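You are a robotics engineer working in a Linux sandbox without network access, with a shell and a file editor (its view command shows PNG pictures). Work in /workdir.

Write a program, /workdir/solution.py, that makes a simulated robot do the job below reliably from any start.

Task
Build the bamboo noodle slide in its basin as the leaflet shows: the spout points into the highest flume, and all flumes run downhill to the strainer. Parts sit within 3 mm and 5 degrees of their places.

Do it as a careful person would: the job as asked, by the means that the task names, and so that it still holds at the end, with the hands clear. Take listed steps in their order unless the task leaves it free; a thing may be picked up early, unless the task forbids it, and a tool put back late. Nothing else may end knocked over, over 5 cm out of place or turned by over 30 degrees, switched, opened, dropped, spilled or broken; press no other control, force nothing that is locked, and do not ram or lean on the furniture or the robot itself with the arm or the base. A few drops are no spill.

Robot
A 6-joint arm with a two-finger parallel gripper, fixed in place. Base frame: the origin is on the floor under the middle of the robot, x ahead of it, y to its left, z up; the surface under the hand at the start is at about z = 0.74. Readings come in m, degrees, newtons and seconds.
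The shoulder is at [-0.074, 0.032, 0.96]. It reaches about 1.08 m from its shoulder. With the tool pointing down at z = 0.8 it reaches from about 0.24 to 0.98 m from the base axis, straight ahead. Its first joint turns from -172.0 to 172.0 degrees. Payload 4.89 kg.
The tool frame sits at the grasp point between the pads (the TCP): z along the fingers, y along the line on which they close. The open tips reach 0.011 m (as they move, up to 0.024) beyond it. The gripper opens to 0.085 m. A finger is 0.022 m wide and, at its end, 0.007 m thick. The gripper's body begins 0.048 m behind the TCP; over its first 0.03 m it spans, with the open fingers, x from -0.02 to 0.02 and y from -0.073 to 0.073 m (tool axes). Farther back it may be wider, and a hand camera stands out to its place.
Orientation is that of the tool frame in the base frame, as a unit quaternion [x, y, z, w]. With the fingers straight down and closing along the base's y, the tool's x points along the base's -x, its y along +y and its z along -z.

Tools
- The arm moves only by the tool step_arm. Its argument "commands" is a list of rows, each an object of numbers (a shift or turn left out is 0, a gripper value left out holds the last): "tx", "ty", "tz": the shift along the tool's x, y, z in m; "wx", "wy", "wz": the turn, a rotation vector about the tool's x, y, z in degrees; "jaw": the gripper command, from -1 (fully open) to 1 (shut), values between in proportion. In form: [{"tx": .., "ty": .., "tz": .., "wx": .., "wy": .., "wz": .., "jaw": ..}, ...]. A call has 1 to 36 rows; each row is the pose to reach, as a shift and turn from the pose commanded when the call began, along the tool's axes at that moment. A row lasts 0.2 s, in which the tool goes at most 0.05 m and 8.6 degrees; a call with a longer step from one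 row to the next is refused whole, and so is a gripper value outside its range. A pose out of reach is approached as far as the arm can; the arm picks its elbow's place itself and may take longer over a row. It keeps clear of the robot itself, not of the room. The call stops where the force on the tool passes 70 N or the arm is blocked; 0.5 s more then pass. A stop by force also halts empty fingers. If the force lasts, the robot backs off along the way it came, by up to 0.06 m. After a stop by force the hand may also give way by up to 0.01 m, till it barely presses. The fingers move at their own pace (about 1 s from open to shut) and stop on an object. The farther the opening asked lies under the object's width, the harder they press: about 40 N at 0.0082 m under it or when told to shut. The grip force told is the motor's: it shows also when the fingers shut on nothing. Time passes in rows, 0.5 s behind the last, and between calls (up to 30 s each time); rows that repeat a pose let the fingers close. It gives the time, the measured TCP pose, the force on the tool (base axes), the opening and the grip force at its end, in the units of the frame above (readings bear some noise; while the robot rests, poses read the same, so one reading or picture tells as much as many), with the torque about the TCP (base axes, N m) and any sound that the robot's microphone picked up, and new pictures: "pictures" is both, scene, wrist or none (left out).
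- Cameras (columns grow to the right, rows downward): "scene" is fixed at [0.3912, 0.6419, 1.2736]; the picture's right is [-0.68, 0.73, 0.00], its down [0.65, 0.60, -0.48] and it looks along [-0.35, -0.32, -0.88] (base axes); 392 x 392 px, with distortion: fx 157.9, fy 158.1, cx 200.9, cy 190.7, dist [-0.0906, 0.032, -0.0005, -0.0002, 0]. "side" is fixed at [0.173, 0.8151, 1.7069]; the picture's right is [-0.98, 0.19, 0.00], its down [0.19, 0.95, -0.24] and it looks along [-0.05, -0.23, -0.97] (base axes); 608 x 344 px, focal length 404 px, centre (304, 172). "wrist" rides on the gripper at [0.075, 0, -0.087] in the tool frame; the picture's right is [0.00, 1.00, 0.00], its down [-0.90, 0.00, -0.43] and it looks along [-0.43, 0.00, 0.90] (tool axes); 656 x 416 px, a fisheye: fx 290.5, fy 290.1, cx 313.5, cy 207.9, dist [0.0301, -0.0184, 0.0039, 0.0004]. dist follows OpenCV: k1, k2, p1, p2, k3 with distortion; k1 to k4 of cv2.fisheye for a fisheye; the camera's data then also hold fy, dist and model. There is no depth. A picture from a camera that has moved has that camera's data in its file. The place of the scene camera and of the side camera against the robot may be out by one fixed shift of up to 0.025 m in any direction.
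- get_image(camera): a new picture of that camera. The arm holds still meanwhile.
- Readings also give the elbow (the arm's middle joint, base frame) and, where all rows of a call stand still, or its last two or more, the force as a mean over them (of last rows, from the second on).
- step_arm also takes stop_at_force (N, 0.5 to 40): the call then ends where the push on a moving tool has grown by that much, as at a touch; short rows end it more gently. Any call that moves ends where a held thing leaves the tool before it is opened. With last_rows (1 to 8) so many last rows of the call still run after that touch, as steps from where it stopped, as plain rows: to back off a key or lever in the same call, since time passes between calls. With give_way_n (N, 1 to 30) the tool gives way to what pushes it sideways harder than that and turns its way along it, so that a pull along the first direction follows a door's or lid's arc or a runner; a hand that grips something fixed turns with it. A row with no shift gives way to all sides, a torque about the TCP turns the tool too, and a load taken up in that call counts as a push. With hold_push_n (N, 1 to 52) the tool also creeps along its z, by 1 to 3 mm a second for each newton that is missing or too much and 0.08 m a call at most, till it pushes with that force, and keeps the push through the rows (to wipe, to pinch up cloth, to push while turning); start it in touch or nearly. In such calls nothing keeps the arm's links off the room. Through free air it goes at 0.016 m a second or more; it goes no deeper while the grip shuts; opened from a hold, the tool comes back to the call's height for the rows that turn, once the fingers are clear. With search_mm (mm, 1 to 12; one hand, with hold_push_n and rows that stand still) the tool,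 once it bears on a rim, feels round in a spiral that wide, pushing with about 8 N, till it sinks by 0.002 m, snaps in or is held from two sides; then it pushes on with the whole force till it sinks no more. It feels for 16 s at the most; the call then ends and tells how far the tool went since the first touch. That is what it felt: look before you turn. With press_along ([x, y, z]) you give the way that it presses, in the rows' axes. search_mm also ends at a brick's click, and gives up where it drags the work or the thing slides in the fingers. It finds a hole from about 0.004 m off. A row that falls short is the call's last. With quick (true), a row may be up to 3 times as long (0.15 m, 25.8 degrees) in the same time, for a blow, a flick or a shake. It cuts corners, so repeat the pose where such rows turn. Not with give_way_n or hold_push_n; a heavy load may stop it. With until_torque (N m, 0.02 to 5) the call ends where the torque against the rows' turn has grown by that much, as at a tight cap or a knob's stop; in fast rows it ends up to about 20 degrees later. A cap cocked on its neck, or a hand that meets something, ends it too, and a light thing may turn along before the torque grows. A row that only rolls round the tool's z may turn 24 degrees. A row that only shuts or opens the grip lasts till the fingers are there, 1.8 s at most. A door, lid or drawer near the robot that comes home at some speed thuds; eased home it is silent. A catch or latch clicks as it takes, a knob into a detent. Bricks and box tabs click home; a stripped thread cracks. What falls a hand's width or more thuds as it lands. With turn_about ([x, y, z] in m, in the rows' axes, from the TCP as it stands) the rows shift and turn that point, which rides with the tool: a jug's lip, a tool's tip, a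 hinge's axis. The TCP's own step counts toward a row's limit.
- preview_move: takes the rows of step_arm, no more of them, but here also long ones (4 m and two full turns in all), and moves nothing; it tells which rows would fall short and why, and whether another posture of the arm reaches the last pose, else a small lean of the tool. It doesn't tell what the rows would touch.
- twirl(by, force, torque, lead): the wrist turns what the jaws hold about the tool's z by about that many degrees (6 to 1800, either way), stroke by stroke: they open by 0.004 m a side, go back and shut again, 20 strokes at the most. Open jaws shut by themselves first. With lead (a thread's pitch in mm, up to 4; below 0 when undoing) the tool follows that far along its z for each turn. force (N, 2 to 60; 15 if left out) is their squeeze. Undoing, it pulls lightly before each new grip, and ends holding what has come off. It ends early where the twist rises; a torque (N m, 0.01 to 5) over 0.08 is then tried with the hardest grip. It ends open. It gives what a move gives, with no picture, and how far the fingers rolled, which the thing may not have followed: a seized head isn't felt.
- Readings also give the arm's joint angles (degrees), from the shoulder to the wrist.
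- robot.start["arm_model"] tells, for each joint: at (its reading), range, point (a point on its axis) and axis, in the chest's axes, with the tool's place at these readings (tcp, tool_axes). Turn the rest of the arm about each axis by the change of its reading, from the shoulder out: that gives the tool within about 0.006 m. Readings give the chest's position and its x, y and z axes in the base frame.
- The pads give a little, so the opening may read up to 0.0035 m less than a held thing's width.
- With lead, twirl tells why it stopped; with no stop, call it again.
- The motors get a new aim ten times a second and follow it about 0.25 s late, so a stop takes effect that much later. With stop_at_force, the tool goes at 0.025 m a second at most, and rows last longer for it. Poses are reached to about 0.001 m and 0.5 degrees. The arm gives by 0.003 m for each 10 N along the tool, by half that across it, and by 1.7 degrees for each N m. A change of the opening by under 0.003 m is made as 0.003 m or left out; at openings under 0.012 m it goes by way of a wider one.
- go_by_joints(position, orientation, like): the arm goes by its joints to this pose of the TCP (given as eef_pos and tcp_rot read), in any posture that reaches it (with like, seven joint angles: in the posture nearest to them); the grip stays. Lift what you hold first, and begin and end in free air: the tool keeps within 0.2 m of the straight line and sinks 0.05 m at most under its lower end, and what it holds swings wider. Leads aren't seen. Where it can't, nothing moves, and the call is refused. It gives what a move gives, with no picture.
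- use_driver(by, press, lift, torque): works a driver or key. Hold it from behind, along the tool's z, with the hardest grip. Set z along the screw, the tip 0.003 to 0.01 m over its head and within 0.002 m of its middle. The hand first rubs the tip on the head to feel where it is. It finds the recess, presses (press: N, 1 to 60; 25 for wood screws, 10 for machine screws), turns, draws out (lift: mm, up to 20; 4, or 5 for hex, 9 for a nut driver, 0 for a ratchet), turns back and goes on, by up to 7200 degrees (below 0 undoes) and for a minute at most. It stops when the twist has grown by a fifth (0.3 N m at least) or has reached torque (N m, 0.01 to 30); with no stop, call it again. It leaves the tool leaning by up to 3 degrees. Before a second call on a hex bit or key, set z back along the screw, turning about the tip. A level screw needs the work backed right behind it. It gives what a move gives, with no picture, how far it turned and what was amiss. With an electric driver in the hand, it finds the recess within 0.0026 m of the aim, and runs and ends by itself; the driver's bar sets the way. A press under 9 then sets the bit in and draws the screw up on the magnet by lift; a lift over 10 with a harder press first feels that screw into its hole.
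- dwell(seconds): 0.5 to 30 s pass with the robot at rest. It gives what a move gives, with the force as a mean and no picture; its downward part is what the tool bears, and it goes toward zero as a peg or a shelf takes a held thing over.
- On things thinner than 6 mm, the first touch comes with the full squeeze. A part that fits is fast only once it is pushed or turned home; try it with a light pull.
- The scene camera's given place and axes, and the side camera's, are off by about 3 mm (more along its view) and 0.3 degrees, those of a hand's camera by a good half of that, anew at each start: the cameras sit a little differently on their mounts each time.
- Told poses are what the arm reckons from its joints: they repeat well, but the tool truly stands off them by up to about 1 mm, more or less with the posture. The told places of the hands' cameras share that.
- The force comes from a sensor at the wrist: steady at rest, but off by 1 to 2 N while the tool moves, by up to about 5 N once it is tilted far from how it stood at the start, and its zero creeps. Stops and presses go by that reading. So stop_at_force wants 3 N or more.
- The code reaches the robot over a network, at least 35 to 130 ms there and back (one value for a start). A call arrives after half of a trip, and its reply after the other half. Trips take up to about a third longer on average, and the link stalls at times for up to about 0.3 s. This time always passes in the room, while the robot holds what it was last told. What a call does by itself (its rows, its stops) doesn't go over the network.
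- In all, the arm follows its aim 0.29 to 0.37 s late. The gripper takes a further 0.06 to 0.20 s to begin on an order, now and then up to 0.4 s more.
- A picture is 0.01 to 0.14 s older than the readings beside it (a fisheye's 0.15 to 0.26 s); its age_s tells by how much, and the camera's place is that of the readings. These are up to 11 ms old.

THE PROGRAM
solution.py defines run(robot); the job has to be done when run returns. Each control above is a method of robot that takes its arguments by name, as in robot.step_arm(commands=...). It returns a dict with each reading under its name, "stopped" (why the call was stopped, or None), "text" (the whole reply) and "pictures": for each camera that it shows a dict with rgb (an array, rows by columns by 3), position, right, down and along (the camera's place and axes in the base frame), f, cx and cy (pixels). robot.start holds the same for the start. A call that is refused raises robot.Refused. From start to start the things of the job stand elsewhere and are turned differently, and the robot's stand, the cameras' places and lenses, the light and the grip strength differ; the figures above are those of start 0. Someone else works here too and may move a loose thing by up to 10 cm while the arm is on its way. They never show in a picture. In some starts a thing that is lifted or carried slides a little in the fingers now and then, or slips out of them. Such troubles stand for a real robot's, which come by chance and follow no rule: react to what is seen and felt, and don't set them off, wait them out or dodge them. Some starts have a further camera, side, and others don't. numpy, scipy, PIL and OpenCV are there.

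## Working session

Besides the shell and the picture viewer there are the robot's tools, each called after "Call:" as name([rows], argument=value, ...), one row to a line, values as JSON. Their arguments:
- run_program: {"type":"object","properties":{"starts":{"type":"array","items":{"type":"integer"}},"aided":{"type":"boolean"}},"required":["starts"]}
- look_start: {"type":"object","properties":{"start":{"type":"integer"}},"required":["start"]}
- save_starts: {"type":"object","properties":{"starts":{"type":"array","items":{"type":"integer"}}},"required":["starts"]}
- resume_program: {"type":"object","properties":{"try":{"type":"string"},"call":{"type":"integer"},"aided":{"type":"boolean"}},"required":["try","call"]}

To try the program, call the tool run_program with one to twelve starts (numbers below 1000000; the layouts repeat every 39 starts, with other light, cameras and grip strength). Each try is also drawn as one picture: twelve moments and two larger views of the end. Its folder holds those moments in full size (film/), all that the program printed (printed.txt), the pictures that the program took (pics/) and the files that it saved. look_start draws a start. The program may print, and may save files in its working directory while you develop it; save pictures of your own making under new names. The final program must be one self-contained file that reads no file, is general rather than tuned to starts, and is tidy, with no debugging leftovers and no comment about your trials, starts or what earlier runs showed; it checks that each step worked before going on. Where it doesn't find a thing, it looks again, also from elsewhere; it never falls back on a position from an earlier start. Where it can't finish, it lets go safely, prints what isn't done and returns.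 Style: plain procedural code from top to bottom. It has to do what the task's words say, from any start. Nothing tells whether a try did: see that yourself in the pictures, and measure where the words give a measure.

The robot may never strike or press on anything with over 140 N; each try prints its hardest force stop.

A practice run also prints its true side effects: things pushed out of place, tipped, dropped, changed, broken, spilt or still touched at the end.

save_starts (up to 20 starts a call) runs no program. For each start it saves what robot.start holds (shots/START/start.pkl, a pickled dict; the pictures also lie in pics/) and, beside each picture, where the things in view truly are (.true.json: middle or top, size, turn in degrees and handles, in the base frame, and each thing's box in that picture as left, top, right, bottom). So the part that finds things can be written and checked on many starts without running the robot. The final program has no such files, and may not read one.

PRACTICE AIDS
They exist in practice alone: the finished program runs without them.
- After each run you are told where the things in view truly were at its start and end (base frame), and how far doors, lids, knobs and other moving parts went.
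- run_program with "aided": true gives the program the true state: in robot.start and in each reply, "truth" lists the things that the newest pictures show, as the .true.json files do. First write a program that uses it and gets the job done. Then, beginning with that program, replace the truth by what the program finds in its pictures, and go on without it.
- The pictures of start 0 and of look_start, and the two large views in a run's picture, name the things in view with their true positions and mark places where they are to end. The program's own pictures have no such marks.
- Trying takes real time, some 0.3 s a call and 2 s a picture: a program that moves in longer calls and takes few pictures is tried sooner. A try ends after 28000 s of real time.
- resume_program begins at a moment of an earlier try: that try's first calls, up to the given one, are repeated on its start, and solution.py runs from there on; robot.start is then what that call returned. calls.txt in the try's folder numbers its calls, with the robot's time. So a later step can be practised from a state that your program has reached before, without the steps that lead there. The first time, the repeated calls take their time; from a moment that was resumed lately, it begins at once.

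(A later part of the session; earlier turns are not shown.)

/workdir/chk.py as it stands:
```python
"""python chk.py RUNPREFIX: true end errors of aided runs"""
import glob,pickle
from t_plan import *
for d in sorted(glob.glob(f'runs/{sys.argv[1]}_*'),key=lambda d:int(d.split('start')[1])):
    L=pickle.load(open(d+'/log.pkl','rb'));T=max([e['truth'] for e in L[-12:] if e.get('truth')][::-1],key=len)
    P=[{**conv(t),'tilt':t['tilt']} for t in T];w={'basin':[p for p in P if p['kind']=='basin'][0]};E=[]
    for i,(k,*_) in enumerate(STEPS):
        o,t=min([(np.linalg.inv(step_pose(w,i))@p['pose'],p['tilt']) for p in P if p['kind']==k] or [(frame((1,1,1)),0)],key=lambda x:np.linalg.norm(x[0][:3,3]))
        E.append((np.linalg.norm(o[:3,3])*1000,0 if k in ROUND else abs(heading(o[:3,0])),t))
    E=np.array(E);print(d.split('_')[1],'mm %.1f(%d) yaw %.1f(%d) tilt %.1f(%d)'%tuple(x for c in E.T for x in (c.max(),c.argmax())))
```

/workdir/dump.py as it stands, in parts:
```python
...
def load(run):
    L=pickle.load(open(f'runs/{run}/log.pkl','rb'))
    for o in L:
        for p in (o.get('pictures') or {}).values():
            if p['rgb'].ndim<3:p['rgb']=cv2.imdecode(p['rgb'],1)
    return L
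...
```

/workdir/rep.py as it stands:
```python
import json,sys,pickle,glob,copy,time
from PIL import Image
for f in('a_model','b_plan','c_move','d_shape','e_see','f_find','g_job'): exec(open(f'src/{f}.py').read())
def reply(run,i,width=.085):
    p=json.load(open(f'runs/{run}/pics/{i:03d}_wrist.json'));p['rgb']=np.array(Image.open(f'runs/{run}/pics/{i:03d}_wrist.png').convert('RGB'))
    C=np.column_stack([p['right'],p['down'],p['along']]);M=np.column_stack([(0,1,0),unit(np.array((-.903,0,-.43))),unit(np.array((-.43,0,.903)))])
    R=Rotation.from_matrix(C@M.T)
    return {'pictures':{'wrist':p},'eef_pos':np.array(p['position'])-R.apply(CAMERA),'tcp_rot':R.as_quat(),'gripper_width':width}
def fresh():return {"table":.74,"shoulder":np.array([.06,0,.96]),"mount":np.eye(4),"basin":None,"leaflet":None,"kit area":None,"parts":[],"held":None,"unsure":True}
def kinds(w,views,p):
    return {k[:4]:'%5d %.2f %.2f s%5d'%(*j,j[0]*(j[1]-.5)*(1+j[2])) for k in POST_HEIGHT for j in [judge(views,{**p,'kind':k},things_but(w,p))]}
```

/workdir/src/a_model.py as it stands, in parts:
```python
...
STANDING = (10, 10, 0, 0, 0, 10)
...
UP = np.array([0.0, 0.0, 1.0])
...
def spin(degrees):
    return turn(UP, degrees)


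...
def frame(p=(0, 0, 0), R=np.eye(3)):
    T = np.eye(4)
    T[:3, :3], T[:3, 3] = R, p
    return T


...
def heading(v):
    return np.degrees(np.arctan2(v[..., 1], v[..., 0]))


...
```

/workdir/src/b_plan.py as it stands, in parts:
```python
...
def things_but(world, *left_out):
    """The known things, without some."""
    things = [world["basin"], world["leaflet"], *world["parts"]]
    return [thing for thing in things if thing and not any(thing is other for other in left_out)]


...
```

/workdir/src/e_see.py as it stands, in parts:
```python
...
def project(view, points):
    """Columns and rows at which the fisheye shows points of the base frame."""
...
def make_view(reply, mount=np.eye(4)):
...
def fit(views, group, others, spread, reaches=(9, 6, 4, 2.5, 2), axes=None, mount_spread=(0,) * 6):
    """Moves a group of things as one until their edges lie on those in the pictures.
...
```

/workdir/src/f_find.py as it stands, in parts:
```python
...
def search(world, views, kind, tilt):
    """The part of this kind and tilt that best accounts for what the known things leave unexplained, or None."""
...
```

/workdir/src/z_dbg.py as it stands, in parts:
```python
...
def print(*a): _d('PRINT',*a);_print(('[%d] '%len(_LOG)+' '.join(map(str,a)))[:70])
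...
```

Call:
run_program(starts=[1013,1014,1015,1016,1017,1018,1019,1020,1021,1022,1023,1024], aided=true)

```text
start 1013: the program ran to its end; ended at 613 s after 304 calls; force stops 0; side effects: none; picture: runs/029_start1013/film.png
truly, at the start (base frame, m): somen slide basin middle [0.273, 0.566, 0.75], turned -94.0 degrees; short bamboo post middle [0.341, 0.359, 0.759], turned 153.0 degrees; short bamboo post middle [0.064, 0.327, 0.759], turned -51.0 degrees; bamboo flume middle [0.104, 0.515, 0.765], turned -93.0 degrees; medium bamboo post middle [0.165, 0.355, 0.78], turned 80.0 degrees; medium bamboo post middle [0.097, 0.387, 0.78], turned 5.0 degrees; bamboo flume middle [0.302, 0.747, 0.765], turned 6.0 degrees; tall bamboo post middle [0.251, 0.358, 0.801], turned -93.0 degrees; tall bamboo post middle [0.241, 0.304, 0.801], turned -121.0 degrees; bamboo flume middle [0.295, 0.817, 0.765], turned -2.0 degrees; bamboo riser middle [0.414, 0.316, 0.829], turned -119.0 degrees; spout cup middle [0.093, 0.723, 0.763], turned 29.0 degrees; noodle strainer middle [0.085, 0.808, 0.757], turned 76.0 degrees; slide leaflet middle [0.536, 0.602, 0.873], turned -90.0 degrees
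truly, at the end (base frame, m): somen slide basin middle [0.273, 0.566, 0.75], turned -94.0 degrees; short bamboo post middle [0.199, 0.494, 0.767], turned 177.0 degrees; short bamboo post middle [0.204, 0.574, 0.767], turned -56.0 degrees; bamboo flume middle [0.201, 0.534, 0.801], turned 85.0 degrees; medium bamboo post middle [0.32, 0.475, 0.788], turned 77.0 degrees; medium bamboo post middle [0.24, 0.481, 0.788], turned 14.0 degrees; bamboo flume middle [0.279, 0.478, 0.843], turned 176.0 degrees; tall bamboo post middle [0.331, 0.516, 0.809], turned -82.0 degrees; tall bamboo post middle [0.336, 0.596, 0.809], turned -109.0 degrees; bamboo flume middle [0.334, 0.556, 0.885], turned -94.0 degrees; bamboo riser middle [0.341, 0.656, 0.837], turned -93.0 degrees; spout cup middle [0.34, 0.642, 0.939], turned -94.0 degrees; noodle strainer middle [0.214, 0.63, 0.765], turned 56.0 degrees; slide leaflet middle [0.536, 0.602, 0.873], turned -90.0 degrees

start 1014: the program ran to its end; ended at 583 s after 300 calls; force stops 0; side effects: none; picture: runs/029_start1014/film.png
truly, at the start (base frame, m): somen slide basin middle [0.252, 0.562, 0.75], turned -90.0 degrees; short bamboo post middle [0.14, 0.401, 0.759], turned 100.0 degrees; short bamboo post middle [0.139, 0.319, 0.759], turned 142.0 degrees; bamboo flume middle [0.063, 0.545, 0.765], turned -91.0 degrees; medium bamboo post middle [0.254, 0.328, 0.78], turned 179.0 degrees; medium bamboo post middle [0.308, 0.357, 0.78], turned 116.0 degrees; bamboo flume middle [0.286, 0.749, 0.765], turned -1.0 degrees; tall bamboo post middle [0.223, 0.398, 0.801], turned -73.0 degrees; tall bamboo post middle [0.202, 0.31, 0.801], turned -63.0 degrees; bamboo flume middle [0.275, 0.813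, 0.765], turned 4.0 degrees; bamboo riser middle [0.353, 0.279, 0.829], turned -66.0 degrees; spout cup middle [0.058, 0.673, 0.763], turned -150.0 degrees; noodle strainer middle [0.143, 0.787, 0.757], turned -26.0 degrees; slide leaflet middle [0.48, 0.556, 0.873], turned -88.0 degrees
truly, at the end (base frame, m): somen slide basin middle [0.252, 0.562, 0.75], turned -90.0 degrees; short bamboo post middle [0.184, 0.484, 0.767], turned 84.0 degrees; short bamboo post middle [0.184, 0.564, 0.767], turned 113.0 degrees; bamboo flume middle [0.184, 0.524, 0.801], turned 90.0 degrees; medium bamboo post middle [0.306, 0.475, 0.788], turned -178.0 degrees; medium bamboo post middle [0.227, 0.474, 0.788], turned 131.0 degrees; bamboo flume middle [0.266, 0.475, 0.843], turned -180.0 degrees; tall bamboo post middle [0.315, 0.517, 0.809], turned -89.0 degrees; tall bamboo post middle [0.314, 0.596, 0.809], turned -49.0 degrees; bamboo flume middle [0.314, 0.556, 0.885], turned -90.0 degrees; bamboo riser middle [0.314, 0.658, 0.837], turned -37.0 degrees; spout cup middle [0.314, 0.643, 0.939], turned -90.0 degrees; noodle strainer middle [0.189, 0.621, 0.765], turned -41.0 degrees; slide leaflet middle [0.48, 0.556, 0.873], turned -88.0 degrees

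start 1015: the program ran to its end; ended at 609 s after 324 calls; force stops 0; side effects: none; picture: runs/029_start1015/film.png
truly, at the start (base frame, m): somen slide basin middle [0.164, 0.618, 0.75], turned -88.0 degrees; short bamboo post middle [0.026, 0.439, 0.759], turned -154.0 degrees; short bamboo post middle [0.225, 0.428, 0.759], turned -170.0 degrees; bamboo flume middle [0.007, 0.55, 0.765], turned -84.0 degrees; medium bamboo post middle [0.274, 0.424, 0.78], turned -72.0 degrees; medium bamboo post middle [0.012, 0.358, 0.78], turned -99.0 degrees; bamboo flume middle [0.208, 0.794, 0.765], turned 4.0 degrees; tall bamboo post middle [0.124, 0.386, 0.801], turned -122.0 degrees; tall bamboo post middle [0.152, 0.329, 0.801], turned -91.0 degrees; bamboo flume middle [0.239, 0.874, 0.765], turned -11.0 degrees; bamboo riser middle [0.235, 0.375, 0.829], turned -92.0 degrees; spout cup middle [-0.001, 0.803, 0.763], turned -131.0 degrees; noodle strainer middle [0.103, 0.889, 0.757], turned 52.0 degrees
truly, at the end (base frame, m): somen slide basin middle [0.164, 0.618, 0.75], turned -88.0 degrees; short bamboo post middle [0.099, 0.536, 0.767], turned -153.0 degrees; short bamboo post middle [0.096, 0.617, 0.767], turned -63.0 degrees; bamboo flume middle [0.181, 0.53, 0.843], turned -178.0 degrees; medium bamboo post middle [0.221, 0.532, 0.788], turned -57.0 degrees; medium bamboo post middle [0.141, 0.528, 0.788], turned -113.0 degrees; bamboo flume middle [0.097, 0.577, 0.801], turned 92.0 degrees; tall bamboo post middle [0.227, 0.574, 0.809], turned -136.0 degrees; tall bamboo post middle [0.224, 0.654, 0.809], turned -85.0 degrees; bamboo flume middle [0.226, 0.614, 0.885], turned -88.0 degrees; bamboo riser middle [0.222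, 0.715, 0.837], turned -90.0 degrees; spout cup middle [0.223, 0.7, 0.939], turned -88.0 degrees; noodle strainer middle [0.099, 0.674, 0.765], turned 42.0 degrees; slide leaflet middle [0.428, 0.593, 0.873], turned -93.0 degrees
[29] Setback: the strainer is gone from its place.

start 1016: the program ran to its end; ended at 616 s after 326 calls; force stops 0; side effects: none; picture: runs/029_start1016/film.png
truly, at the start (base frame, m): somen slide basin middle [0.495, 0.325, 0.75], turned -135.0 degrees; short bamboo post middle [0.262, 0.313, 0.759], turned -44.0 degrees; short bamboo post middle [0.306, 0.199, 0.759], turned -49.0 degrees; bamboo flume middle [0.385, 0.468, 0.765], turned -134.0 degrees; medium bamboo post middle [0.45, 0.137, 0.78], turned 33.0 degrees; medium bamboo post middle [0.438, 0.052, 0.78], turned 3.0 degrees; bamboo flume middle [0.632, 0.448, 0.765], turned -55.0 degrees; tall bamboo post middle [0.35, 0.221, 0.801], turned -151.0 degrees; tall bamboo post middle [0.283, 0.263, 0.801], turned -117.0 degrees; bamboo flume middle [0.699, 0.517, 0.765], turned -38.0 degrees; bamboo riser middle [0.389, 0.146, 0.829], turned -162.0 degrees; spout cup middle [0.537, 0.545, 0.763], turned -92.0 degrees; noodle strainer middle [0.582, 0.658, 0.757], turned -110.0 degrees
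truly, at the end (base frame, m): somen slide basin middle [0.495, 0.325, 0.75], turned -135.0 degrees; short bamboo post middle [0.392, 0.318, 0.767], turned -45.0 degrees; short bamboo post middle [0.449, 0.375, 0.767], turned -63.0 degrees; bamboo flume middle [0.442, 0.254, 0.843], turned 135.0 degrees; medium bamboo post middle [0.47, 0.225, 0.788], turned 47.0 degrees; medium bamboo post middle [0.414, 0.281, 0.788], turned 35.0 degrees; bamboo flume middle [0.421, 0.346, 0.801], turned 45.0 degrees; tall bamboo post middle [0.562, 0.304, 0.809], turned -159.0 degrees; tall bamboo post middle [0.506, 0.248, 0.809], turned -147.0 degrees; bamboo flume middle [0.534, 0.276, 0.885], turned -135.0 degrees; bamboo riser middle [0.606, 0.348, 0.837], turned -146.0 degrees; spout cup middle [0.596, 0.337, 0.939], turned -134.0 degrees; noodle strainer middle [0.493, 0.412, 0.765], turned -124.0 degrees; slide leaflet middle [0.714, 0.173, 0.873], turned -134.0 degrees
[64] aside tall post

start 1017: the program ran to its end; ended at 636 s after 324 calls; force stops 0; side effects: none; picture: runs/029_start1017/film.png
truly, at the start (base frame, m): somen slide basin middle [0.577, 0.392, 0.75], turned -141.0 degrees; short bamboo post middle [0.337, 0.319, 0.759], turned 39.0 degrees; short bamboo post middle [0.416, 0.282, 0.759], turned 60.0 degrees; bamboo flume middle [0.457, 0.547, 0.765], turned -155.0 degrees; medium bamboo post middle [0.384, 0.444, 0.78], turned -42.0 degrees; medium bamboo post middle [0.513, 0.17, 0.78], turned 23.0 degrees; bamboo flume middle [0.721, 0.505, 0.765], turned -47.0 degrees; tall bamboo post middle [0.357, 0.373, 0.801], turned -123.0 degrees; tall bamboo post middle [0.374, 0.253, 0.801], turned -131.0 degrees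; bamboo flume middle [0.785, 0.576, 0.765], turned 119.0 degrees; bamboo riser middle [0.435, 0.198, 0.829], turned -164.0 degrees; spout cup middle [0.568, 0.645, 0.763], turned 119.0 degrees; noodle strainer middle [0.641, 0.693, 0.757], turned -132.0 degrees; slide leaflet middle [0.758, 0.223, 0.873], turned -135.0 degrees
truly, at the end (base frame, m): somen slide basin middle [0.577, 0.392, 0.75], turned -141.0 degrees; short bamboo post middle [0.535, 0.446, 0.767], turned 3.0 degrees; short bamboo post middle [0.473, 0.395, 0.767], turned 84.0 degrees; bamboo flume middle [0.518, 0.326, 0.843], turned 129.0 degrees; medium bamboo post middle [0.543, 0.295, 0.788], turned -64.0 degrees; medium bamboo post middle [0.492, 0.357, 0.788], turned 49.0 degrees; bamboo flume middle [0.504, 0.421, 0.801], turned 40.0 degrees; tall bamboo post middle [0.581, 0.315, 0.809], turned 175.0 degrees; tall bamboo post middle [0.642, 0.366, 0.809], turned -134.0 degrees; bamboo flume middle [0.612, 0.341, 0.885], turned -140.0 degrees; bamboo riser middle [0.69, 0.404, 0.837], turned 177.0 degrees; spout cup middle [0.679, 0.396, 0.939], turned -141.0 degrees; noodle strainer middle [0.583, 0.478, 0.765], turned -142.0 degrees; slide leaflet middle [0.758, 0.223, 0.873], turned -135.0 degrees
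[138] Setback: the flume is gone from its place.

start 1018: the program ran to its end; ended at 617 s after 324 calls; force stops 0; side effects: none; picture: runs/029_start1018/film.png
truly, at the start (base frame, m): somen slide basin middle [0.199, 0.569, 0.75], turned -87.0 degrees; short bamboo post middle [-0.022, 0.346, 0.759], turned 128.0 degrees; short bamboo post middle [0.233, 0.385, 0.759], turned -91.0 degrees; bamboo flume middle [-0.009, 0.56, 0.765], turned -86.0 degrees; medium bamboo post middle [0.276, 0.324, 0.78], turned 10.0 degrees; medium bamboo post middle [0.093, 0.4, 0.78], turned -172.0 degrees; bamboo flume middle [0.208, 0.748, 0.765], turned -2.0 degrees; tall bamboo post middle [0.124, 0.337, 0.801], turned -111.0 degrees; tall bamboo post middle [0.17, 0.285, 0.801], turned -104.0 degrees; bamboo flume middle [0.204, 0.821, 0.765], turned 2.0 degrees; bamboo riser middle [0.228, 0.299, 0.829], turned -67.0 degrees; spout cup middle [0.006, 0.698, 0.763], turned -166.0 degrees; noodle strainer middle [0.04, 0.808, 0.757], turned 86.0 degrees
truly, at the end (base frame, m): somen slide basin middle [0.199, 0.569, 0.75], turned -87.0 degrees; short bamboo post middle [0.131, 0.568, 0.767], turned 131.0 degrees; short bamboo post middle [0.135, 0.488, 0.767], turned -75.0 degrees; bamboo flume middle [0.217, 0.482, 0.843], turned -177.0 degrees; medium bamboo post middle [0.258, 0.485, 0.788], turned 27.0 degrees; medium bamboo post middle [0.177, 0.48, 0.788], turned -93.0 degrees; bamboo flume middle [0.132, 0.529, 0.801], turned 93.0 degrees; tall bamboo post middle [0.263, 0.527, 0.809], turned -117.0 degrees; tall bamboo post middle [0.259, 0.607, 0.809], turned -95.0 degrees; bamboo flume middle [0.261, 0.567, 0.885], turned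 -87.0 degrees; bamboo riser middle [0.255, 0.667, 0.837], turned -50.0 degrees; spout cup middle [0.256, 0.653, 0.939], turned -87.0 degrees; noodle strainer middle [0.134, 0.626, 0.765], turned 75.0 degrees; slide leaflet middle [0.425, 0.63, 0.873], turned -90.0 degrees
[236] Setback: the spout cup slipped out of the fingers.

start 1019: the program ran to its end; ended at 638 s after 320 calls; force stops 0; side effects: none; picture: runs/029_start1019/film.png
truly, at the start (base frame, m): somen slide basin middle [0.185, 0.575, 0.75], turned 92.0 degrees; short bamboo post middle [0.016, 0.35, 0.759], turned -43.0 degrees; short bamboo post middle [0.072, 0.401, 0.759], turned -50.0 degrees; bamboo flume middle [0.021, 0.576, 0.765], turned -92.0 degrees; medium bamboo post middle [-0.008, 0.415, 0.78], turned -152.0 degrees; medium bamboo post middle [-0.04, 0.58, 0.78], turned 136.0 degrees; bamboo flume middle [0.198, 0.743, 0.765], turned 1.0 degrees; tall bamboo post middle [0.258, 0.405, 0.801], turned -67.0 degrees; tall bamboo post middle [0.133, 0.353, 0.801], turned -129.0 degrees; bamboo flume middle [0.212, 0.818, 0.765], turned -8.0 degrees; bamboo riser middle [0.291, 0.332, 0.829], turned -61.0 degrees; spout cup middle [0.012, 0.76, 0.763], turned 12.0 degrees; noodle strainer middle [0.038, 0.848, 0.757], turned -74.0 degrees; slide leaflet middle [0.422, 0.584, 0.873], turned -89.0 degrees
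truly, at the end (base frame, m): somen slide basin middle [0.185, 0.575, 0.75], turned 92.0 degrees; short bamboo post middle [0.253, 0.575, 0.767], turned -73.0 degrees; short bamboo post middle [0.251, 0.655, 0.767], turned -64.0 degrees; bamboo flume middle [0.168, 0.663, 0.843], turned 2.0 degrees; medium bamboo post middle [0.209, 0.664, 0.788], turned -163.0 degrees; medium bamboo post middle [0.129, 0.662, 0.788], turned 124.0 degrees; bamboo flume middle [0.252, 0.615, 0.801], turned -88.0 degrees; tall bamboo post middle [0.122, 0.62, 0.809], turned -53.0 degrees; tall bamboo post middle [0.125, 0.539, 0.809], turned -129.0 degrees; bamboo flume middle [0.123, 0.58, 0.885], turned 92.0 degrees; bamboo riser middle [0.126, 0.478, 0.837], turned -23.0 degrees; spout cup middle [0.126, 0.493, 0.939], turned 92.0 degrees; noodle strainer middle [0.249, 0.518, 0.765], turned -104.0 degrees; slide leaflet middle [0.422, 0.584, 0.873], turned -89.0 degrees
[65] Setback: the short post is gone from its place.

start 1020: the program ran to its end; ended at 752 s after 377 calls; force stops 0; side effects: none; picture: runs/029_start1020/film.png
truly, at the start (base frame, m): somen slide basin middle [0.246, 0.546, 0.75], turned -90.0 degrees; short bamboo post middle [0.326, 0.376, 0.759], turned 56.0 degrees; short bamboo post middle [0.118, 0.303, 0.759], turned 100.0 degrees; bamboo flume middle [0.069, 0.56, 0.765], turned -88.0 degrees; medium bamboo post middle [0.421, 0.292, 0.78], turned -71.0 degrees; medium bamboo post middle [0.187, 0.35, 0.78], turned 93.0 degrees; bamboo flume middle [0.222, 0.736, 0.765], turned -7.0 degrees; tall bamboo post middle [0.137, 0.373, 0.801], turned -83.0 degrees; tall bamboo post middle [0.306, 0.324, 0.801], turned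 -92.0 degrees; bamboo flume middle [0.277, 0.812, 0.765], turned 3.0 degrees; bamboo riser middle [0.274, 0.381, 0.829], turned -103.0 degrees; spout cup middle [0.03, 0.713, 0.763], turned 83.0 degrees; noodle strainer middle [0.148, 0.821, 0.757], turned -179.0 degrees; slide leaflet middle [0.482, 0.536, 0.873], turned -91.0 degrees
truly, at the end (base frame, m): somen slide basin middle [0.245, 0.546, 0.75], turned -90.0 degrees; short bamboo post middle [0.177, 0.549, 0.767], turned 86.0 degrees; short bamboo post middle [0.177, 0.469, 0.767], turned 103.0 degrees; bamboo flume middle [0.177, 0.509, 0.801], turned 89.0 degrees; medium bamboo post middle [0.298, 0.458, 0.788], turned -38.0 degrees; medium bamboo post middle [0.218, 0.459, 0.788], turned 108.0 degrees; bamboo flume middle [0.258, 0.457, 0.843], turned 179.0 degrees; tall bamboo post middle [0.307, 0.499, 0.809], turned -100.0 degrees; tall bamboo post middle [0.307, 0.579, 0.809], turned -76.0 degrees; bamboo flume middle [0.307, 0.539, 0.885], turned -90.0 degrees; bamboo riser middle [0.309, 0.641, 0.837], turned -87.0 degrees; spout cup middle [0.308, 0.626, 0.939], turned -91.0 degrees; noodle strainer middle [0.183, 0.606, 0.765], turned -179.0 degrees; slide leaflet middle [0.482, 0.536, 0.873], turned -91.0 degrees
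[257] Setback: no spout cup can be brought to its place.

start 1021: the program ran to its end; ended at 615 s after 322 calls; force stops 0; side effects: none; picture: runs/029_start1021/film.png
truly, at the start (base frame, m): somen slide basin middle [0.192, 0.561, 0.75], turned -94.0 degrees; short bamboo post middle [0.013, 0.428, 0.759], turned 28.0 degrees; short bamboo post middle [0.005, 0.351, 0.759], turned 22.0 degrees; bamboo flume middle [0.025, 0.543, 0.765], turned -100.0 degrees; medium bamboo post middle [0.163, 0.361, 0.78], turned -12.0 degrees; medium bamboo post middle [0.217, 0.388, 0.78], turned -97.0 degrees; bamboo flume middle [0.175, 0.742, 0.765], turned 6.0 degrees; tall bamboo post middle [0.11, 0.383, 0.801], turned -97.0 degrees; tall bamboo post middle [0.108, 0.279, 0.801], turned -93.0 degrees; bamboo flume middle [0.192, 0.822, 0.765], turned 2.0 degrees; bamboo riser middle [0.248, 0.316, 0.829], turned -94.0 degrees; spout cup middle [-0.009, 0.694, 0.763], turned -75.0 degrees; noodle strainer middle [0.007, 0.793, 0.757], turned -81.0 degrees; slide leaflet middle [0.422, 0.551, 0.873], turned -90.0 degrees
truly, at the end (base frame, m): somen slide basin middle [0.192, 0.561, 0.75], turned -94.0 degrees; short bamboo post middle [0.119, 0.487, 0.767], turned 10.0 degrees; short bamboo post middle [0.124, 0.567, 0.767], turned 18.0 degrees; bamboo flume middle [0.2, 0.473, 0.843], turned 177.0 degrees; medium bamboo post middle [0.24, 0.47, 0.788], turned -14.0 degrees; medium bamboo post middle [0.161, 0.475, 0.788], turned -84.0 degrees; bamboo flume middle [0.122, 0.528, 0.801], turned 87.0 degrees; tall bamboo post middle [0.251, 0.511, 0.809], turned -146.0 degrees; tall bamboo post middle [0.256, 0.591, 0.809],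 turned -80.0 degrees; bamboo flume middle [0.253, 0.551, 0.885], turned -93.0 degrees; bamboo riser middle [0.259, 0.652, 0.837], turned -72.0 degrees; spout cup middle [0.258, 0.637, 0.939], turned -94.0 degrees; noodle strainer middle [0.134, 0.624, 0.765], turned -101.0 degrees; slide leaflet middle [0.422, 0.551, 0.873], turned -90.0 degrees
[193] Setback: the flume is gone from its place.

start 1022: the program ran to its end; ended at 675 s after 326 calls; force stops 0; side effects: none; picture: runs/029_start1022/film.png
truly, at the start (base frame, m): somen slide basin middle [0.337, 0.579, 0.75], turned -90.0 degrees; short bamboo post middle [0.125, 0.413, 0.759], turned -141.0 degrees; short bamboo post middle [0.121, 0.353, 0.759], turned -172.0 degrees; bamboo flume middle [0.162, 0.62, 0.765], turned 110.0 degrees; medium bamboo post middle [0.372, 0.337, 0.78], turned 21.0 degrees; medium bamboo post middle [0.259, 0.381, 0.78], turned 23.0 degrees; bamboo flume middle [0.304, 0.763, 0.765], turned -176.0 degrees; tall bamboo post middle [0.312, 0.392, 0.801], turned -92.0 degrees; tall bamboo post middle [0.421, 0.353, 0.801], turned -98.0 degrees; bamboo flume middle [0.291, 0.854, 0.765], turned 4.0 degrees; bamboo riser middle [0.394, 0.414, 0.829], turned -91.0 degrees; spout cup middle [0.169, 0.771, 0.763], turned 134.0 degrees; noodle strainer middle [0.152, 0.866, 0.757], turned 148.0 degrees
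truly, at the end (base frame, m): somen slide basin middle [0.337, 0.579, 0.75], turned -91.0 degrees; short bamboo post middle [0.268, 0.502, 0.767], turned -173.0 degrees; short bamboo post middle [0.269, 0.582, 0.767], turned -171.0 degrees; bamboo flume middle [0.351, 0.49, 0.843], turned 180.0 degrees; medium bamboo post middle [0.39, 0.491, 0.788], turned 35.0 degrees; medium bamboo post middle [0.311, 0.491, 0.788], turned 38.0 degrees; bamboo flume middle [0.268, 0.542, 0.801], turned 90.0 degrees; tall bamboo post middle [0.399, 0.532, 0.809], turned -141.0 degrees; tall bamboo post middle [0.399, 0.612, 0.809], turned -83.0 degrees; bamboo flume middle [0.4, 0.572, 0.885], turned -91.0 degrees; bamboo riser middle [0.4, 0.673, 0.837], turned -79.0 degrees; spout cup middle [0.4, 0.658, 0.939], turned -91.0 degrees; noodle strainer middle [0.276, 0.639, 0.765], turned 132.0 degrees; slide leaflet middle [0.563, 0.617, 0.873], turned -90.0 degrees
[65] Setback: the short post is gone from its place.

start 1023: the program ran to its end; ended at 582 s after 305 calls; force stops 0; side effects: none; picture: runs/029_start1023/film.png
truly, at the start (base frame, m): somen slide basin middle [0.518, 0.334, 0.75], turned -135.0 degrees; short bamboo post middle [0.474, 0.031, 0.759], turned -78.0 degrees; short bamboo post middle [0.268, 0.243, 0.759], turned 120.0 degrees; bamboo flume middle [0.395, 0.47, 0.765], turned 26.0 degrees; medium bamboo post middle [0.231, 0.29, 0.78], turned 89.0 degrees; medium bamboo post middle [0.377, 0.22, 0.78], turned -143.0 degrees; bamboo flume middle [0.679, 0.448, 0.765], turned 131.0 degrees; tall bamboo post middle [0.326, 0.345, 0.801], turned -104.0 degrees; tall bamboo post middle [0.323, 0.174, 0.801], turned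 -120.0 degrees; bamboo flume middle [0.711, 0.536, 0.765], turned -39.0 degrees; bamboo riser middle [0.46, 0.118, 0.829], turned -141.0 degrees; spout cup middle [0.566, 0.524, 0.763], turned 132.0 degrees; noodle strainer middle [0.566, 0.64, 0.757], turned -2.0 degrees
truly, at the end (base frame, m): somen slide basin middle [0.518, 0.335, 0.75], turned -135.0 degrees; short bamboo post middle [0.472, 0.384, 0.767], turned -3.0 degrees; short bamboo post middle [0.415, 0.328, 0.767], turned 105.0 degrees; bamboo flume middle [0.467, 0.262, 0.843], turned 135.0 degrees; medium bamboo post middle [0.495, 0.234, 0.788], turned 61.0 degrees; medium bamboo post middle [0.438, 0.291, 0.788], turned -82.0 degrees; bamboo flume middle [0.444, 0.357, 0.801], turned 45.0 degrees; tall bamboo post middle [0.53, 0.258, 0.809], turned -162.0 degrees; tall bamboo post middle [0.586, 0.315, 0.809], turned -105.0 degrees; bamboo flume middle [0.558, 0.286, 0.885], turned -135.0 degrees; bamboo riser middle [0.629, 0.358, 0.837], turned -113.0 degrees; spout cup middle [0.619, 0.347, 0.939], turned -136.0 degrees; noodle strainer middle [0.517, 0.42, 0.765], turned -18.0 degrees; slide leaflet middle [0.719, 0.174, 0.873], turned -135.0 degrees

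start 1024: the program ran to its end; ended at 581 s after 303 calls; force stops 0; side effects: none; picture: runs/029_start1024/film.png
truly, at the start (base frame, m): somen slide basin middle [0.237, 0.595, 0.75], turned -92.0 degrees; short bamboo post middle [0.034, 0.436, 0.759], turned 170.0 degrees; short bamboo post middle [0.234, 0.336, 0.759], turned -117.0 degrees; bamboo flume middle [0.027, 0.619, 0.765], turned 80.0 degrees; medium bamboo post middle [0.182, 0.332, 0.78], turned 163.0 degrees; medium bamboo post middle [0.099, 0.331, 0.78], turned -73.0 degrees; bamboo flume middle [0.227, 0.785, 0.765], turned -6.0 degrees; tall bamboo post middle [0.193, 0.396, 0.801], turned -68.0 degrees; tall bamboo post middle [0.128, 0.426, 0.801], turned -100.0 degrees; bamboo flume middle [0.285, 0.857, 0.765], turned -1.0 degrees; bamboo riser middle [0.328, 0.399, 0.829], turned -116.0 degrees; spout cup middle [0.056, 0.757, 0.763], turned -75.0 degrees; noodle strainer middle [0.075, 0.858, 0.757], turned -177.0 degrees
truly, at the end (base frame, m): somen slide basin middle [0.237, 0.595, 0.75], turned -92.0 degrees; short bamboo post middle [0.166, 0.52, 0.767], turned 148.0 degrees; short bamboo post middle [0.169, 0.6, 0.767], turned -59.0 degrees; bamboo flume middle [0.246, 0.507, 0.843], turned 177.0 degrees; medium bamboo post middle [0.287, 0.505, 0.788], turned 168.0 degrees; medium bamboo post middle [0.207, 0.509, 0.788], turned -64.0 degrees; bamboo flume middle [0.167, 0.56, 0.801], turned 88.0 degrees; tall bamboo post middle [0.3, 0.627, 0.809], turned -56.0 degrees; tall bamboo post middle [0.296, 0.547, 0.809], turned -117.0 degrees; bamboo flume middle [0.299, 0.586, 0.885], turned -93.0 degrees; bamboo riser middle [0.302, 0.688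, 0.837], turned -99.0 degrees; spout cup middle [0.302, 0.673, 0.939], turned -93.0 degrees; noodle strainer middle [0.177, 0.658, 0.765], turned 166.0 degrees; slide leaflet middle [0.484, 0.625, 0.873], turned -90.0 degrees
```

```bash
cd /workdir; python chk.py 029 2>&1 | cut -c1-100; sed -n '/^24[0-9] /,/^26[0-9] /p' runs/029_start1020/dbg.txt | sed -E 's/ F \[[^]]*\]//' | cut -c1-170 | head -50
```

```text
start1013 mm 2.0(6) yaw 1.0(3) tilt 0.0(0)
start1014 mm 1.4(7) yaw 0.0(3) tilt 0.0(0)
start1015 mm 1.7(1) yaw 0.0(6) tilt 0.0(0)
start1016 mm 1.5(8) yaw 1.0(11) tilt 0.0(0)
start1017 mm 1.6(11) yaw 1.0(9) tilt 0.0(0)
start1018 mm 1.9(3) yaw 0.0(6) tilt 0.0(0)
start1019 mm 1.4(5) yaw 0.0(3) tilt 0.0(0)
start1020 mm 2.0(10) yaw 1.0(6) tilt 0.0(0)
start1021 mm 1.6(10) yaw 1.0(9) tilt 0.0(0)
start1022 mm 1.7(6) yaw 1.0(3) tilt 0.0(0)
start1023 mm 1.6(6) yaw 1.0(11) tilt 0.0(0)
start1024 mm 2.0(6) yaw 1.0(6) tilt 0.0(0)
240 556.7 look<take<transfer [0.2725, 0.3814, 0.954] w 0.0423  
      refit riser True 4152 0.91 0.82 d [0.4, -0.2, 0.0, 0.0, 0.0, 0.0] err [-0.8, -0.1, 0.0]  tilt 0/0.0
241 558.3 glide<take<transfer [0.2731, 0.3804, 0.9538] w 0.0423  
242 562.8 feel_down<take<transfer [0.2736, 0.3808, 0.8989] w 0.0423  
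243 563.6 look<take<transfer [0.2735, 0.3808, 0.8989] w 0.0423  
      refit riser True 8923 0.92 0.86 d [-0.1, -0.0, 0.0, 0.0, 0.0, 0.0] err [-0.8, -0.1, 0.0]  tilt 0/0.0
244 565.1 set_opening<take<transfer [0.2735, 0.3808, 0.899] w 0.0255  
245 566.3 glide<rise<take [0.2735, 0.3807, 0.9175] w 0.0255  
246 573.7 travel<carry<transfer [0.1667, 0.5255, 1.0319] w 0.0255  
247 577.4 travel<carry<transfer [0.3055, 0.6406, 0.9411] w 0.0255  
248 578.2 look<measure<carry [0.3054, 0.6407, 0.9411] w 0.0255  
      refit riser True 7858 0.95 0.89 d [-0.2, 0.6, 0.4, 0.2, -0.1, 0.0] err [-2.3, 0.3, 0.6]  tilt 0/0.4
      slide 19532 0.99 0.77 [-0.8, -0.1, 0.3] err [-1.6, 0.3, 0.0] -0.3 tilt 0/0.0 
      slide 19543 0.99 0.77 [-0.0, 0.0, 0.0] err [-1.6, 0.3, 0.0] -0.3 tilt 0/0.0 
249 579.9 glide<seat<transfer [0.3069, 0.6405, 0.9225] w 0.0255  
250 580.7 look<measure<seat [0.3069, 0.6405, 0.9227] w 0.0255  
      refit riser True 7836 0.95 0.90 d [-0.4, -0.2, -0.2, -0.1, 0.1, -0.0] err [-2.2, -0.0, 0.0]  tilt 0/0.3
      slide 21210 0.99 0.77 [-0.0, 0.0, -0.0] err [-1.6, 0.3, 0.0] -0.3 tilt 0/0.0 
      slide 21213 0.99 0.77 [-0.0, -0.0, -0.0] err [-1.6, 0.3, 0.0] -0.3 tilt 0/0.0 
251 582.2 glide<seat<transfer [0.3068, 0.6404, 0.9225] w 0.0255  
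252 584.6 feel_down<seat<transfer [0.3072, 0.6411, 0.907] w 0.0255 ['stopped in row 9: the force on the tool changed by as much as was aske'] stopped in row 9: the force 
      depth [0.4, 0.2, 0.3] nudge [0. 0. 0.]
253 585.5 look<measure<seat [0.3072, 0.6412, 0.907] w 0.0255  
      refit riser True 7841 0.95 0.92 d [-0.2, -0.2, -0.1, -0.0, 0.1, -0.0] err [-1.2, 0.0, 0.2]  tilt 0/0.1
      slide 22243 0.99 0.71 [0.0, 0.0, -0.0] err [-1.6, 0.3, 0.0] -0.3 tilt 0/0.0 
      slide 22241 0.99 0.71 [0.0, 0.0, 0.0] err [-1.6, 0.3, 0.0] -0.3 tilt 0/0.0 
254 587.1 set_opening<let_go<transfer [0.3072, 0.6412, 0.907] w 0.0357  
255 588.8 glide<rise<let_go [0.3068, 0.6406, 0.9618] w 0.0357  
256 589.6 look<transfer [0.3068, 0.6406, 0.9617] w 0.0357  
      slide 18018 0.99 0.69 [0.3, 0.3, -0.2] err [-1.3, -0.0, 0.0] -0.5 tilt 0/0.0 
      slide 18025 0.99 0.69 [-0.0, 0.0, -0.0] err [-1.3, -0.0, 0.0] -0.5 tilt 0/0.0 
      refit riser True 4245 0.93 0.89 d [-0.1, 0.5, 0.8, 0.2, 0.4, -0.0] err [-3.3, 0.4, 0.8]  tilt 0/0.5
PRINT Setback: no spout cup can be brought to its place.
257 594.2 travel<look_from<survey [0.2819, 0.3756, 1.07] w 0.0851  
258 595.1 look<look_from<survey [0.2819, 0.3757, 1.0699] w 0.0851  
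259 597.3 travel<look_from<survey [0.1524, 0.4199, 1.0697] w 0.0851  
260 598.1 look<look_from<survey [0.1523, 0.4199, 1.0698] w 0.0851  
```

```bash
cd /workdir && grep -n 'search spout' runs/029_start1020/dbg.txt | cut -c1-160; grep -c . runs/029_start1020/dbg.txt; grep 'search.*None' runs/029_*/dbg.txt | grep -v '(0, \|73, ' | cut -c1-90 | head -20; grep 'look<look_from<survey' runs/029_start1020/dbg.txt | head -5 | cut -c1-70;  grep -h 'search spout' runs/02[49]_*/dbg.txt | grep -v None | sed -E 's/.*\], (0\.[0-9]+), .*/\1/' | sort | tr '\n' ' '
```

```text
27:      search spout cup  7.5s None
47:      search spout cup  4.5s None
61:      search spout cup  3.3s None
482:      search spout cup  7.2s None
483:      search spout cup (73, 90, 0) 7.6s None
484:      search spout cup (-73, 90, 0) 8.0s None
498:      search spout cup  5.7s ([0.026, 0.698, 0.74], 0.84, 'err [-2.5, -0.6, 0.0] -0.7 tilt 0/0.0')
499:      search spout cup (73, 90, 0) 6.3s None
500:      search spout cup (-73, 90, 0) 6.4s None
558
runs/029_start1020/dbg.txt:      search spout cup  7.5s None
runs/029_start1020/dbg.txt:      search spout cup  4.5s None
runs/029_start1020/dbg.txt:      search spout cup  3.3s None
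runs/029_start1020/dbg.txt:      search spout cup  7.2s None
 11 30.0 look<look_from<survey [0.2821, 0.3754, 1.0694] F [-0.2, -0.3,
 13 33.1 look<look_from<survey [0.1528, 0.4191, 1.0702] F [0.3, -0.1, 
 15 35.9 look<look_from<survey [0.1432, 0.5465, 1.0704] F [0.1, -0.5, 
 17 39.0 look<look_from<survey [0.1248, 0.7163, 1.07] F [-0.3, -0.9, -
 19 42.0 look<look_from<survey [0.2833, 0.716, 1.0696] F [-0.2, -0.1, 
0.31 0.31 0.31 0.35 0.54 0.57 0.58 0.59 0.6 0.6 0.63 0.63 0.64 0.65 0.65 0.66 0.66 0.66 0.67 0.67 0.68 0.69 0.7 0.7 0.72 0.72 0.72 0.74 0.75 0.84 
```

```bash
cd /workdir && cat >> rep.py <<'E'
def logviews(run,idx,wi=None):
    L=pickle.load(open(f'runs/{run}/log.pkl','rb'));w=copy.deepcopy(L[wi or idx[-1]]['world']);V=[]
    for i in idx:
        o=dict(L[i]);o['pictures']={'wrist':{**o['pictures']['wrist'],'rgb':cv2.imdecode(o['pictures']['wrist']['rgb'],1)}};v=make_view(o,w['mount']);v['rgb']=o['pictures']['wrist']['rgb'];V.append(v)
    return L,w,V
def true_pose(L,name,idx):
    t=[t for i in idx for t in L[i].get('truth') or [] if name in t['name']][0]
    R=spin(t['yaw']);p=np.array(t['centre']);p[2]=t['foot_top_z'][0]
    return frame(p-R[:,0]*.0145*('cup' in name),R)
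E
cat > t_c.py <<'E'
from rep import *
idx=[11,13,15,17,19]
L,w,V=logviews('029_start1020',idx,22)
print([p['kind'][:3] for p in w['parts']])
_j=judge
def judge(views,p,o):
    r=_j(views,p,o);print(p['pose'][:2,3].round(3),round(heading(p['pose'][:3,0])),np.round(r,2));return r
T=true_pose(L,'cup',idx);print('true');p={'kind':'spout cup','pose':T};judge(V,p,things_but(w));fit(V,[p],things_but(w),STANDING,(3,2));judge(V,p,things_but(w))
for v in V:print(np.round(_j([v],p,things_but(w)),2))
print('search');search(w,V,'spout cup',(0,0,0))
ims=[]
for v in V:
    c=project(v,T[:3,3]+.02*UP).astype(int);c=np.clip(c,40,(615,375));s=np.s_[c[1]-40:c[1]+40,c[0]-40:c[0]+40]
    l=v['likes'][s];ims.append(np.vstack([v['rgb'][s],(np.dstack([l[...,3],l[...,1],l[...,0]])*255).astype(np.uint8)]))
Image.fromarray(cv2.resize(np.hstack(ims),None,fx=2.5,fy=2.5,interpolation=cv2.INTER_NEAREST)).save('v/s.png')
E
python t_c.py
```

```text
Traceback (most recent call last):
  File "/workdir/t_c.py", line 3, in <module>
    L,w,V=logviews('029_start1020',idx,22)
          ~~~~~~~~^^^^^^^^^^^^^^^^^^^^^^^^
  File "/workdir/rep.py", line 13, in logviews
    L=pickle.load(open(f'runs/{run}/log.pkl','rb'));w=copy.deepcopy(L[wi or idx[-1]]['world']);V=[]
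                                                                    ~~~~~~~~~~~~~~~~^^^^^^^^^
KeyError: 'world'
```

View /workdir/v/s.png

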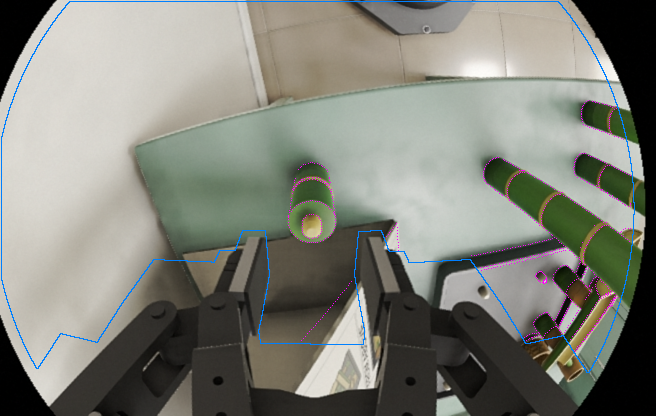

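```bash
cd /workdir && sed -i "s/w=copy.deepcopy(L\[wi or idx\[-1\]\]\['world'\])/w=copy.deepcopy(next(o['world'] for o in L[wi or idx[-1]:] if 'world' in o))/" rep.py && python t_c.py
```

```text
['flu', 'flu', 'flu', 'str', 'ris', 'tal', 'tal', 'med', 'med', 'sho', 'sho']
true
[0.028 0.699] 83 [3.2234e+03 7.3000e-01 5.1000e-01]
[0.026 0.698] 83 [3.20063e+03 7.90000e-01 8.40000e-01]
[33.    0.22  0.  ]
[9.7044e+02 8.3000e-01 8.2000e-01]
[1.11963e+03 7.30000e-01 8.10000e-01]
[1.07756e+03 8.20000e-01 9.00000e-01]
[0. 0. 0.]
search
```

View /workdir/v/s.png

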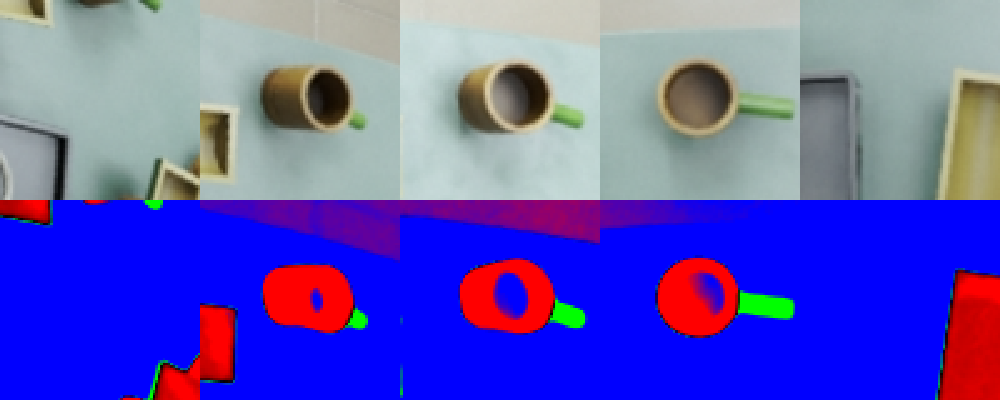

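```bash
cd /workdir && cat > t_c.py <<'E'
import rep
from rep import *
np.set_printoptions(suppress=True)
idx=[11,13,15,17,19]
L,w,V=logviews('029_start1020',idx,22)
_j=judge
def judge(views,p,o):
    r=_j(views,p,o);print(p['pose'][:2,3].round(3),round(heading(p['pose'][:3,0])),np.round(r,2));return r
rep.judge=judge
search(w,V,'spout cup',(0,0,0))
ims=[np.vstack([v['rgb'][::2,::2],(np.dstack([v['likes'][...,3],v['likes'][...,1],v['likes'][...,0]])*255).astype(np.uint8)[::2,::2]]) for v in V[1:]]
Image.fromarray(np.hstack(ims)).save('v/s.png')
E
python t_c.py
```

```text
[0.278 0.222] -159 [3858.      0.67    0.14]
[0.292 0.086] 179 [3290.      0.65    0.09]
[0.292 0.086] -141 [3281.      0.66    0.09]
[0.277 0.222] -119 [3746.      0.7     0.14]
[0.286 0.204] 88 [3440.13    0.71    0.1 ]
[0.29 0.2 ] -70 [3281.      0.78    0.12]
```

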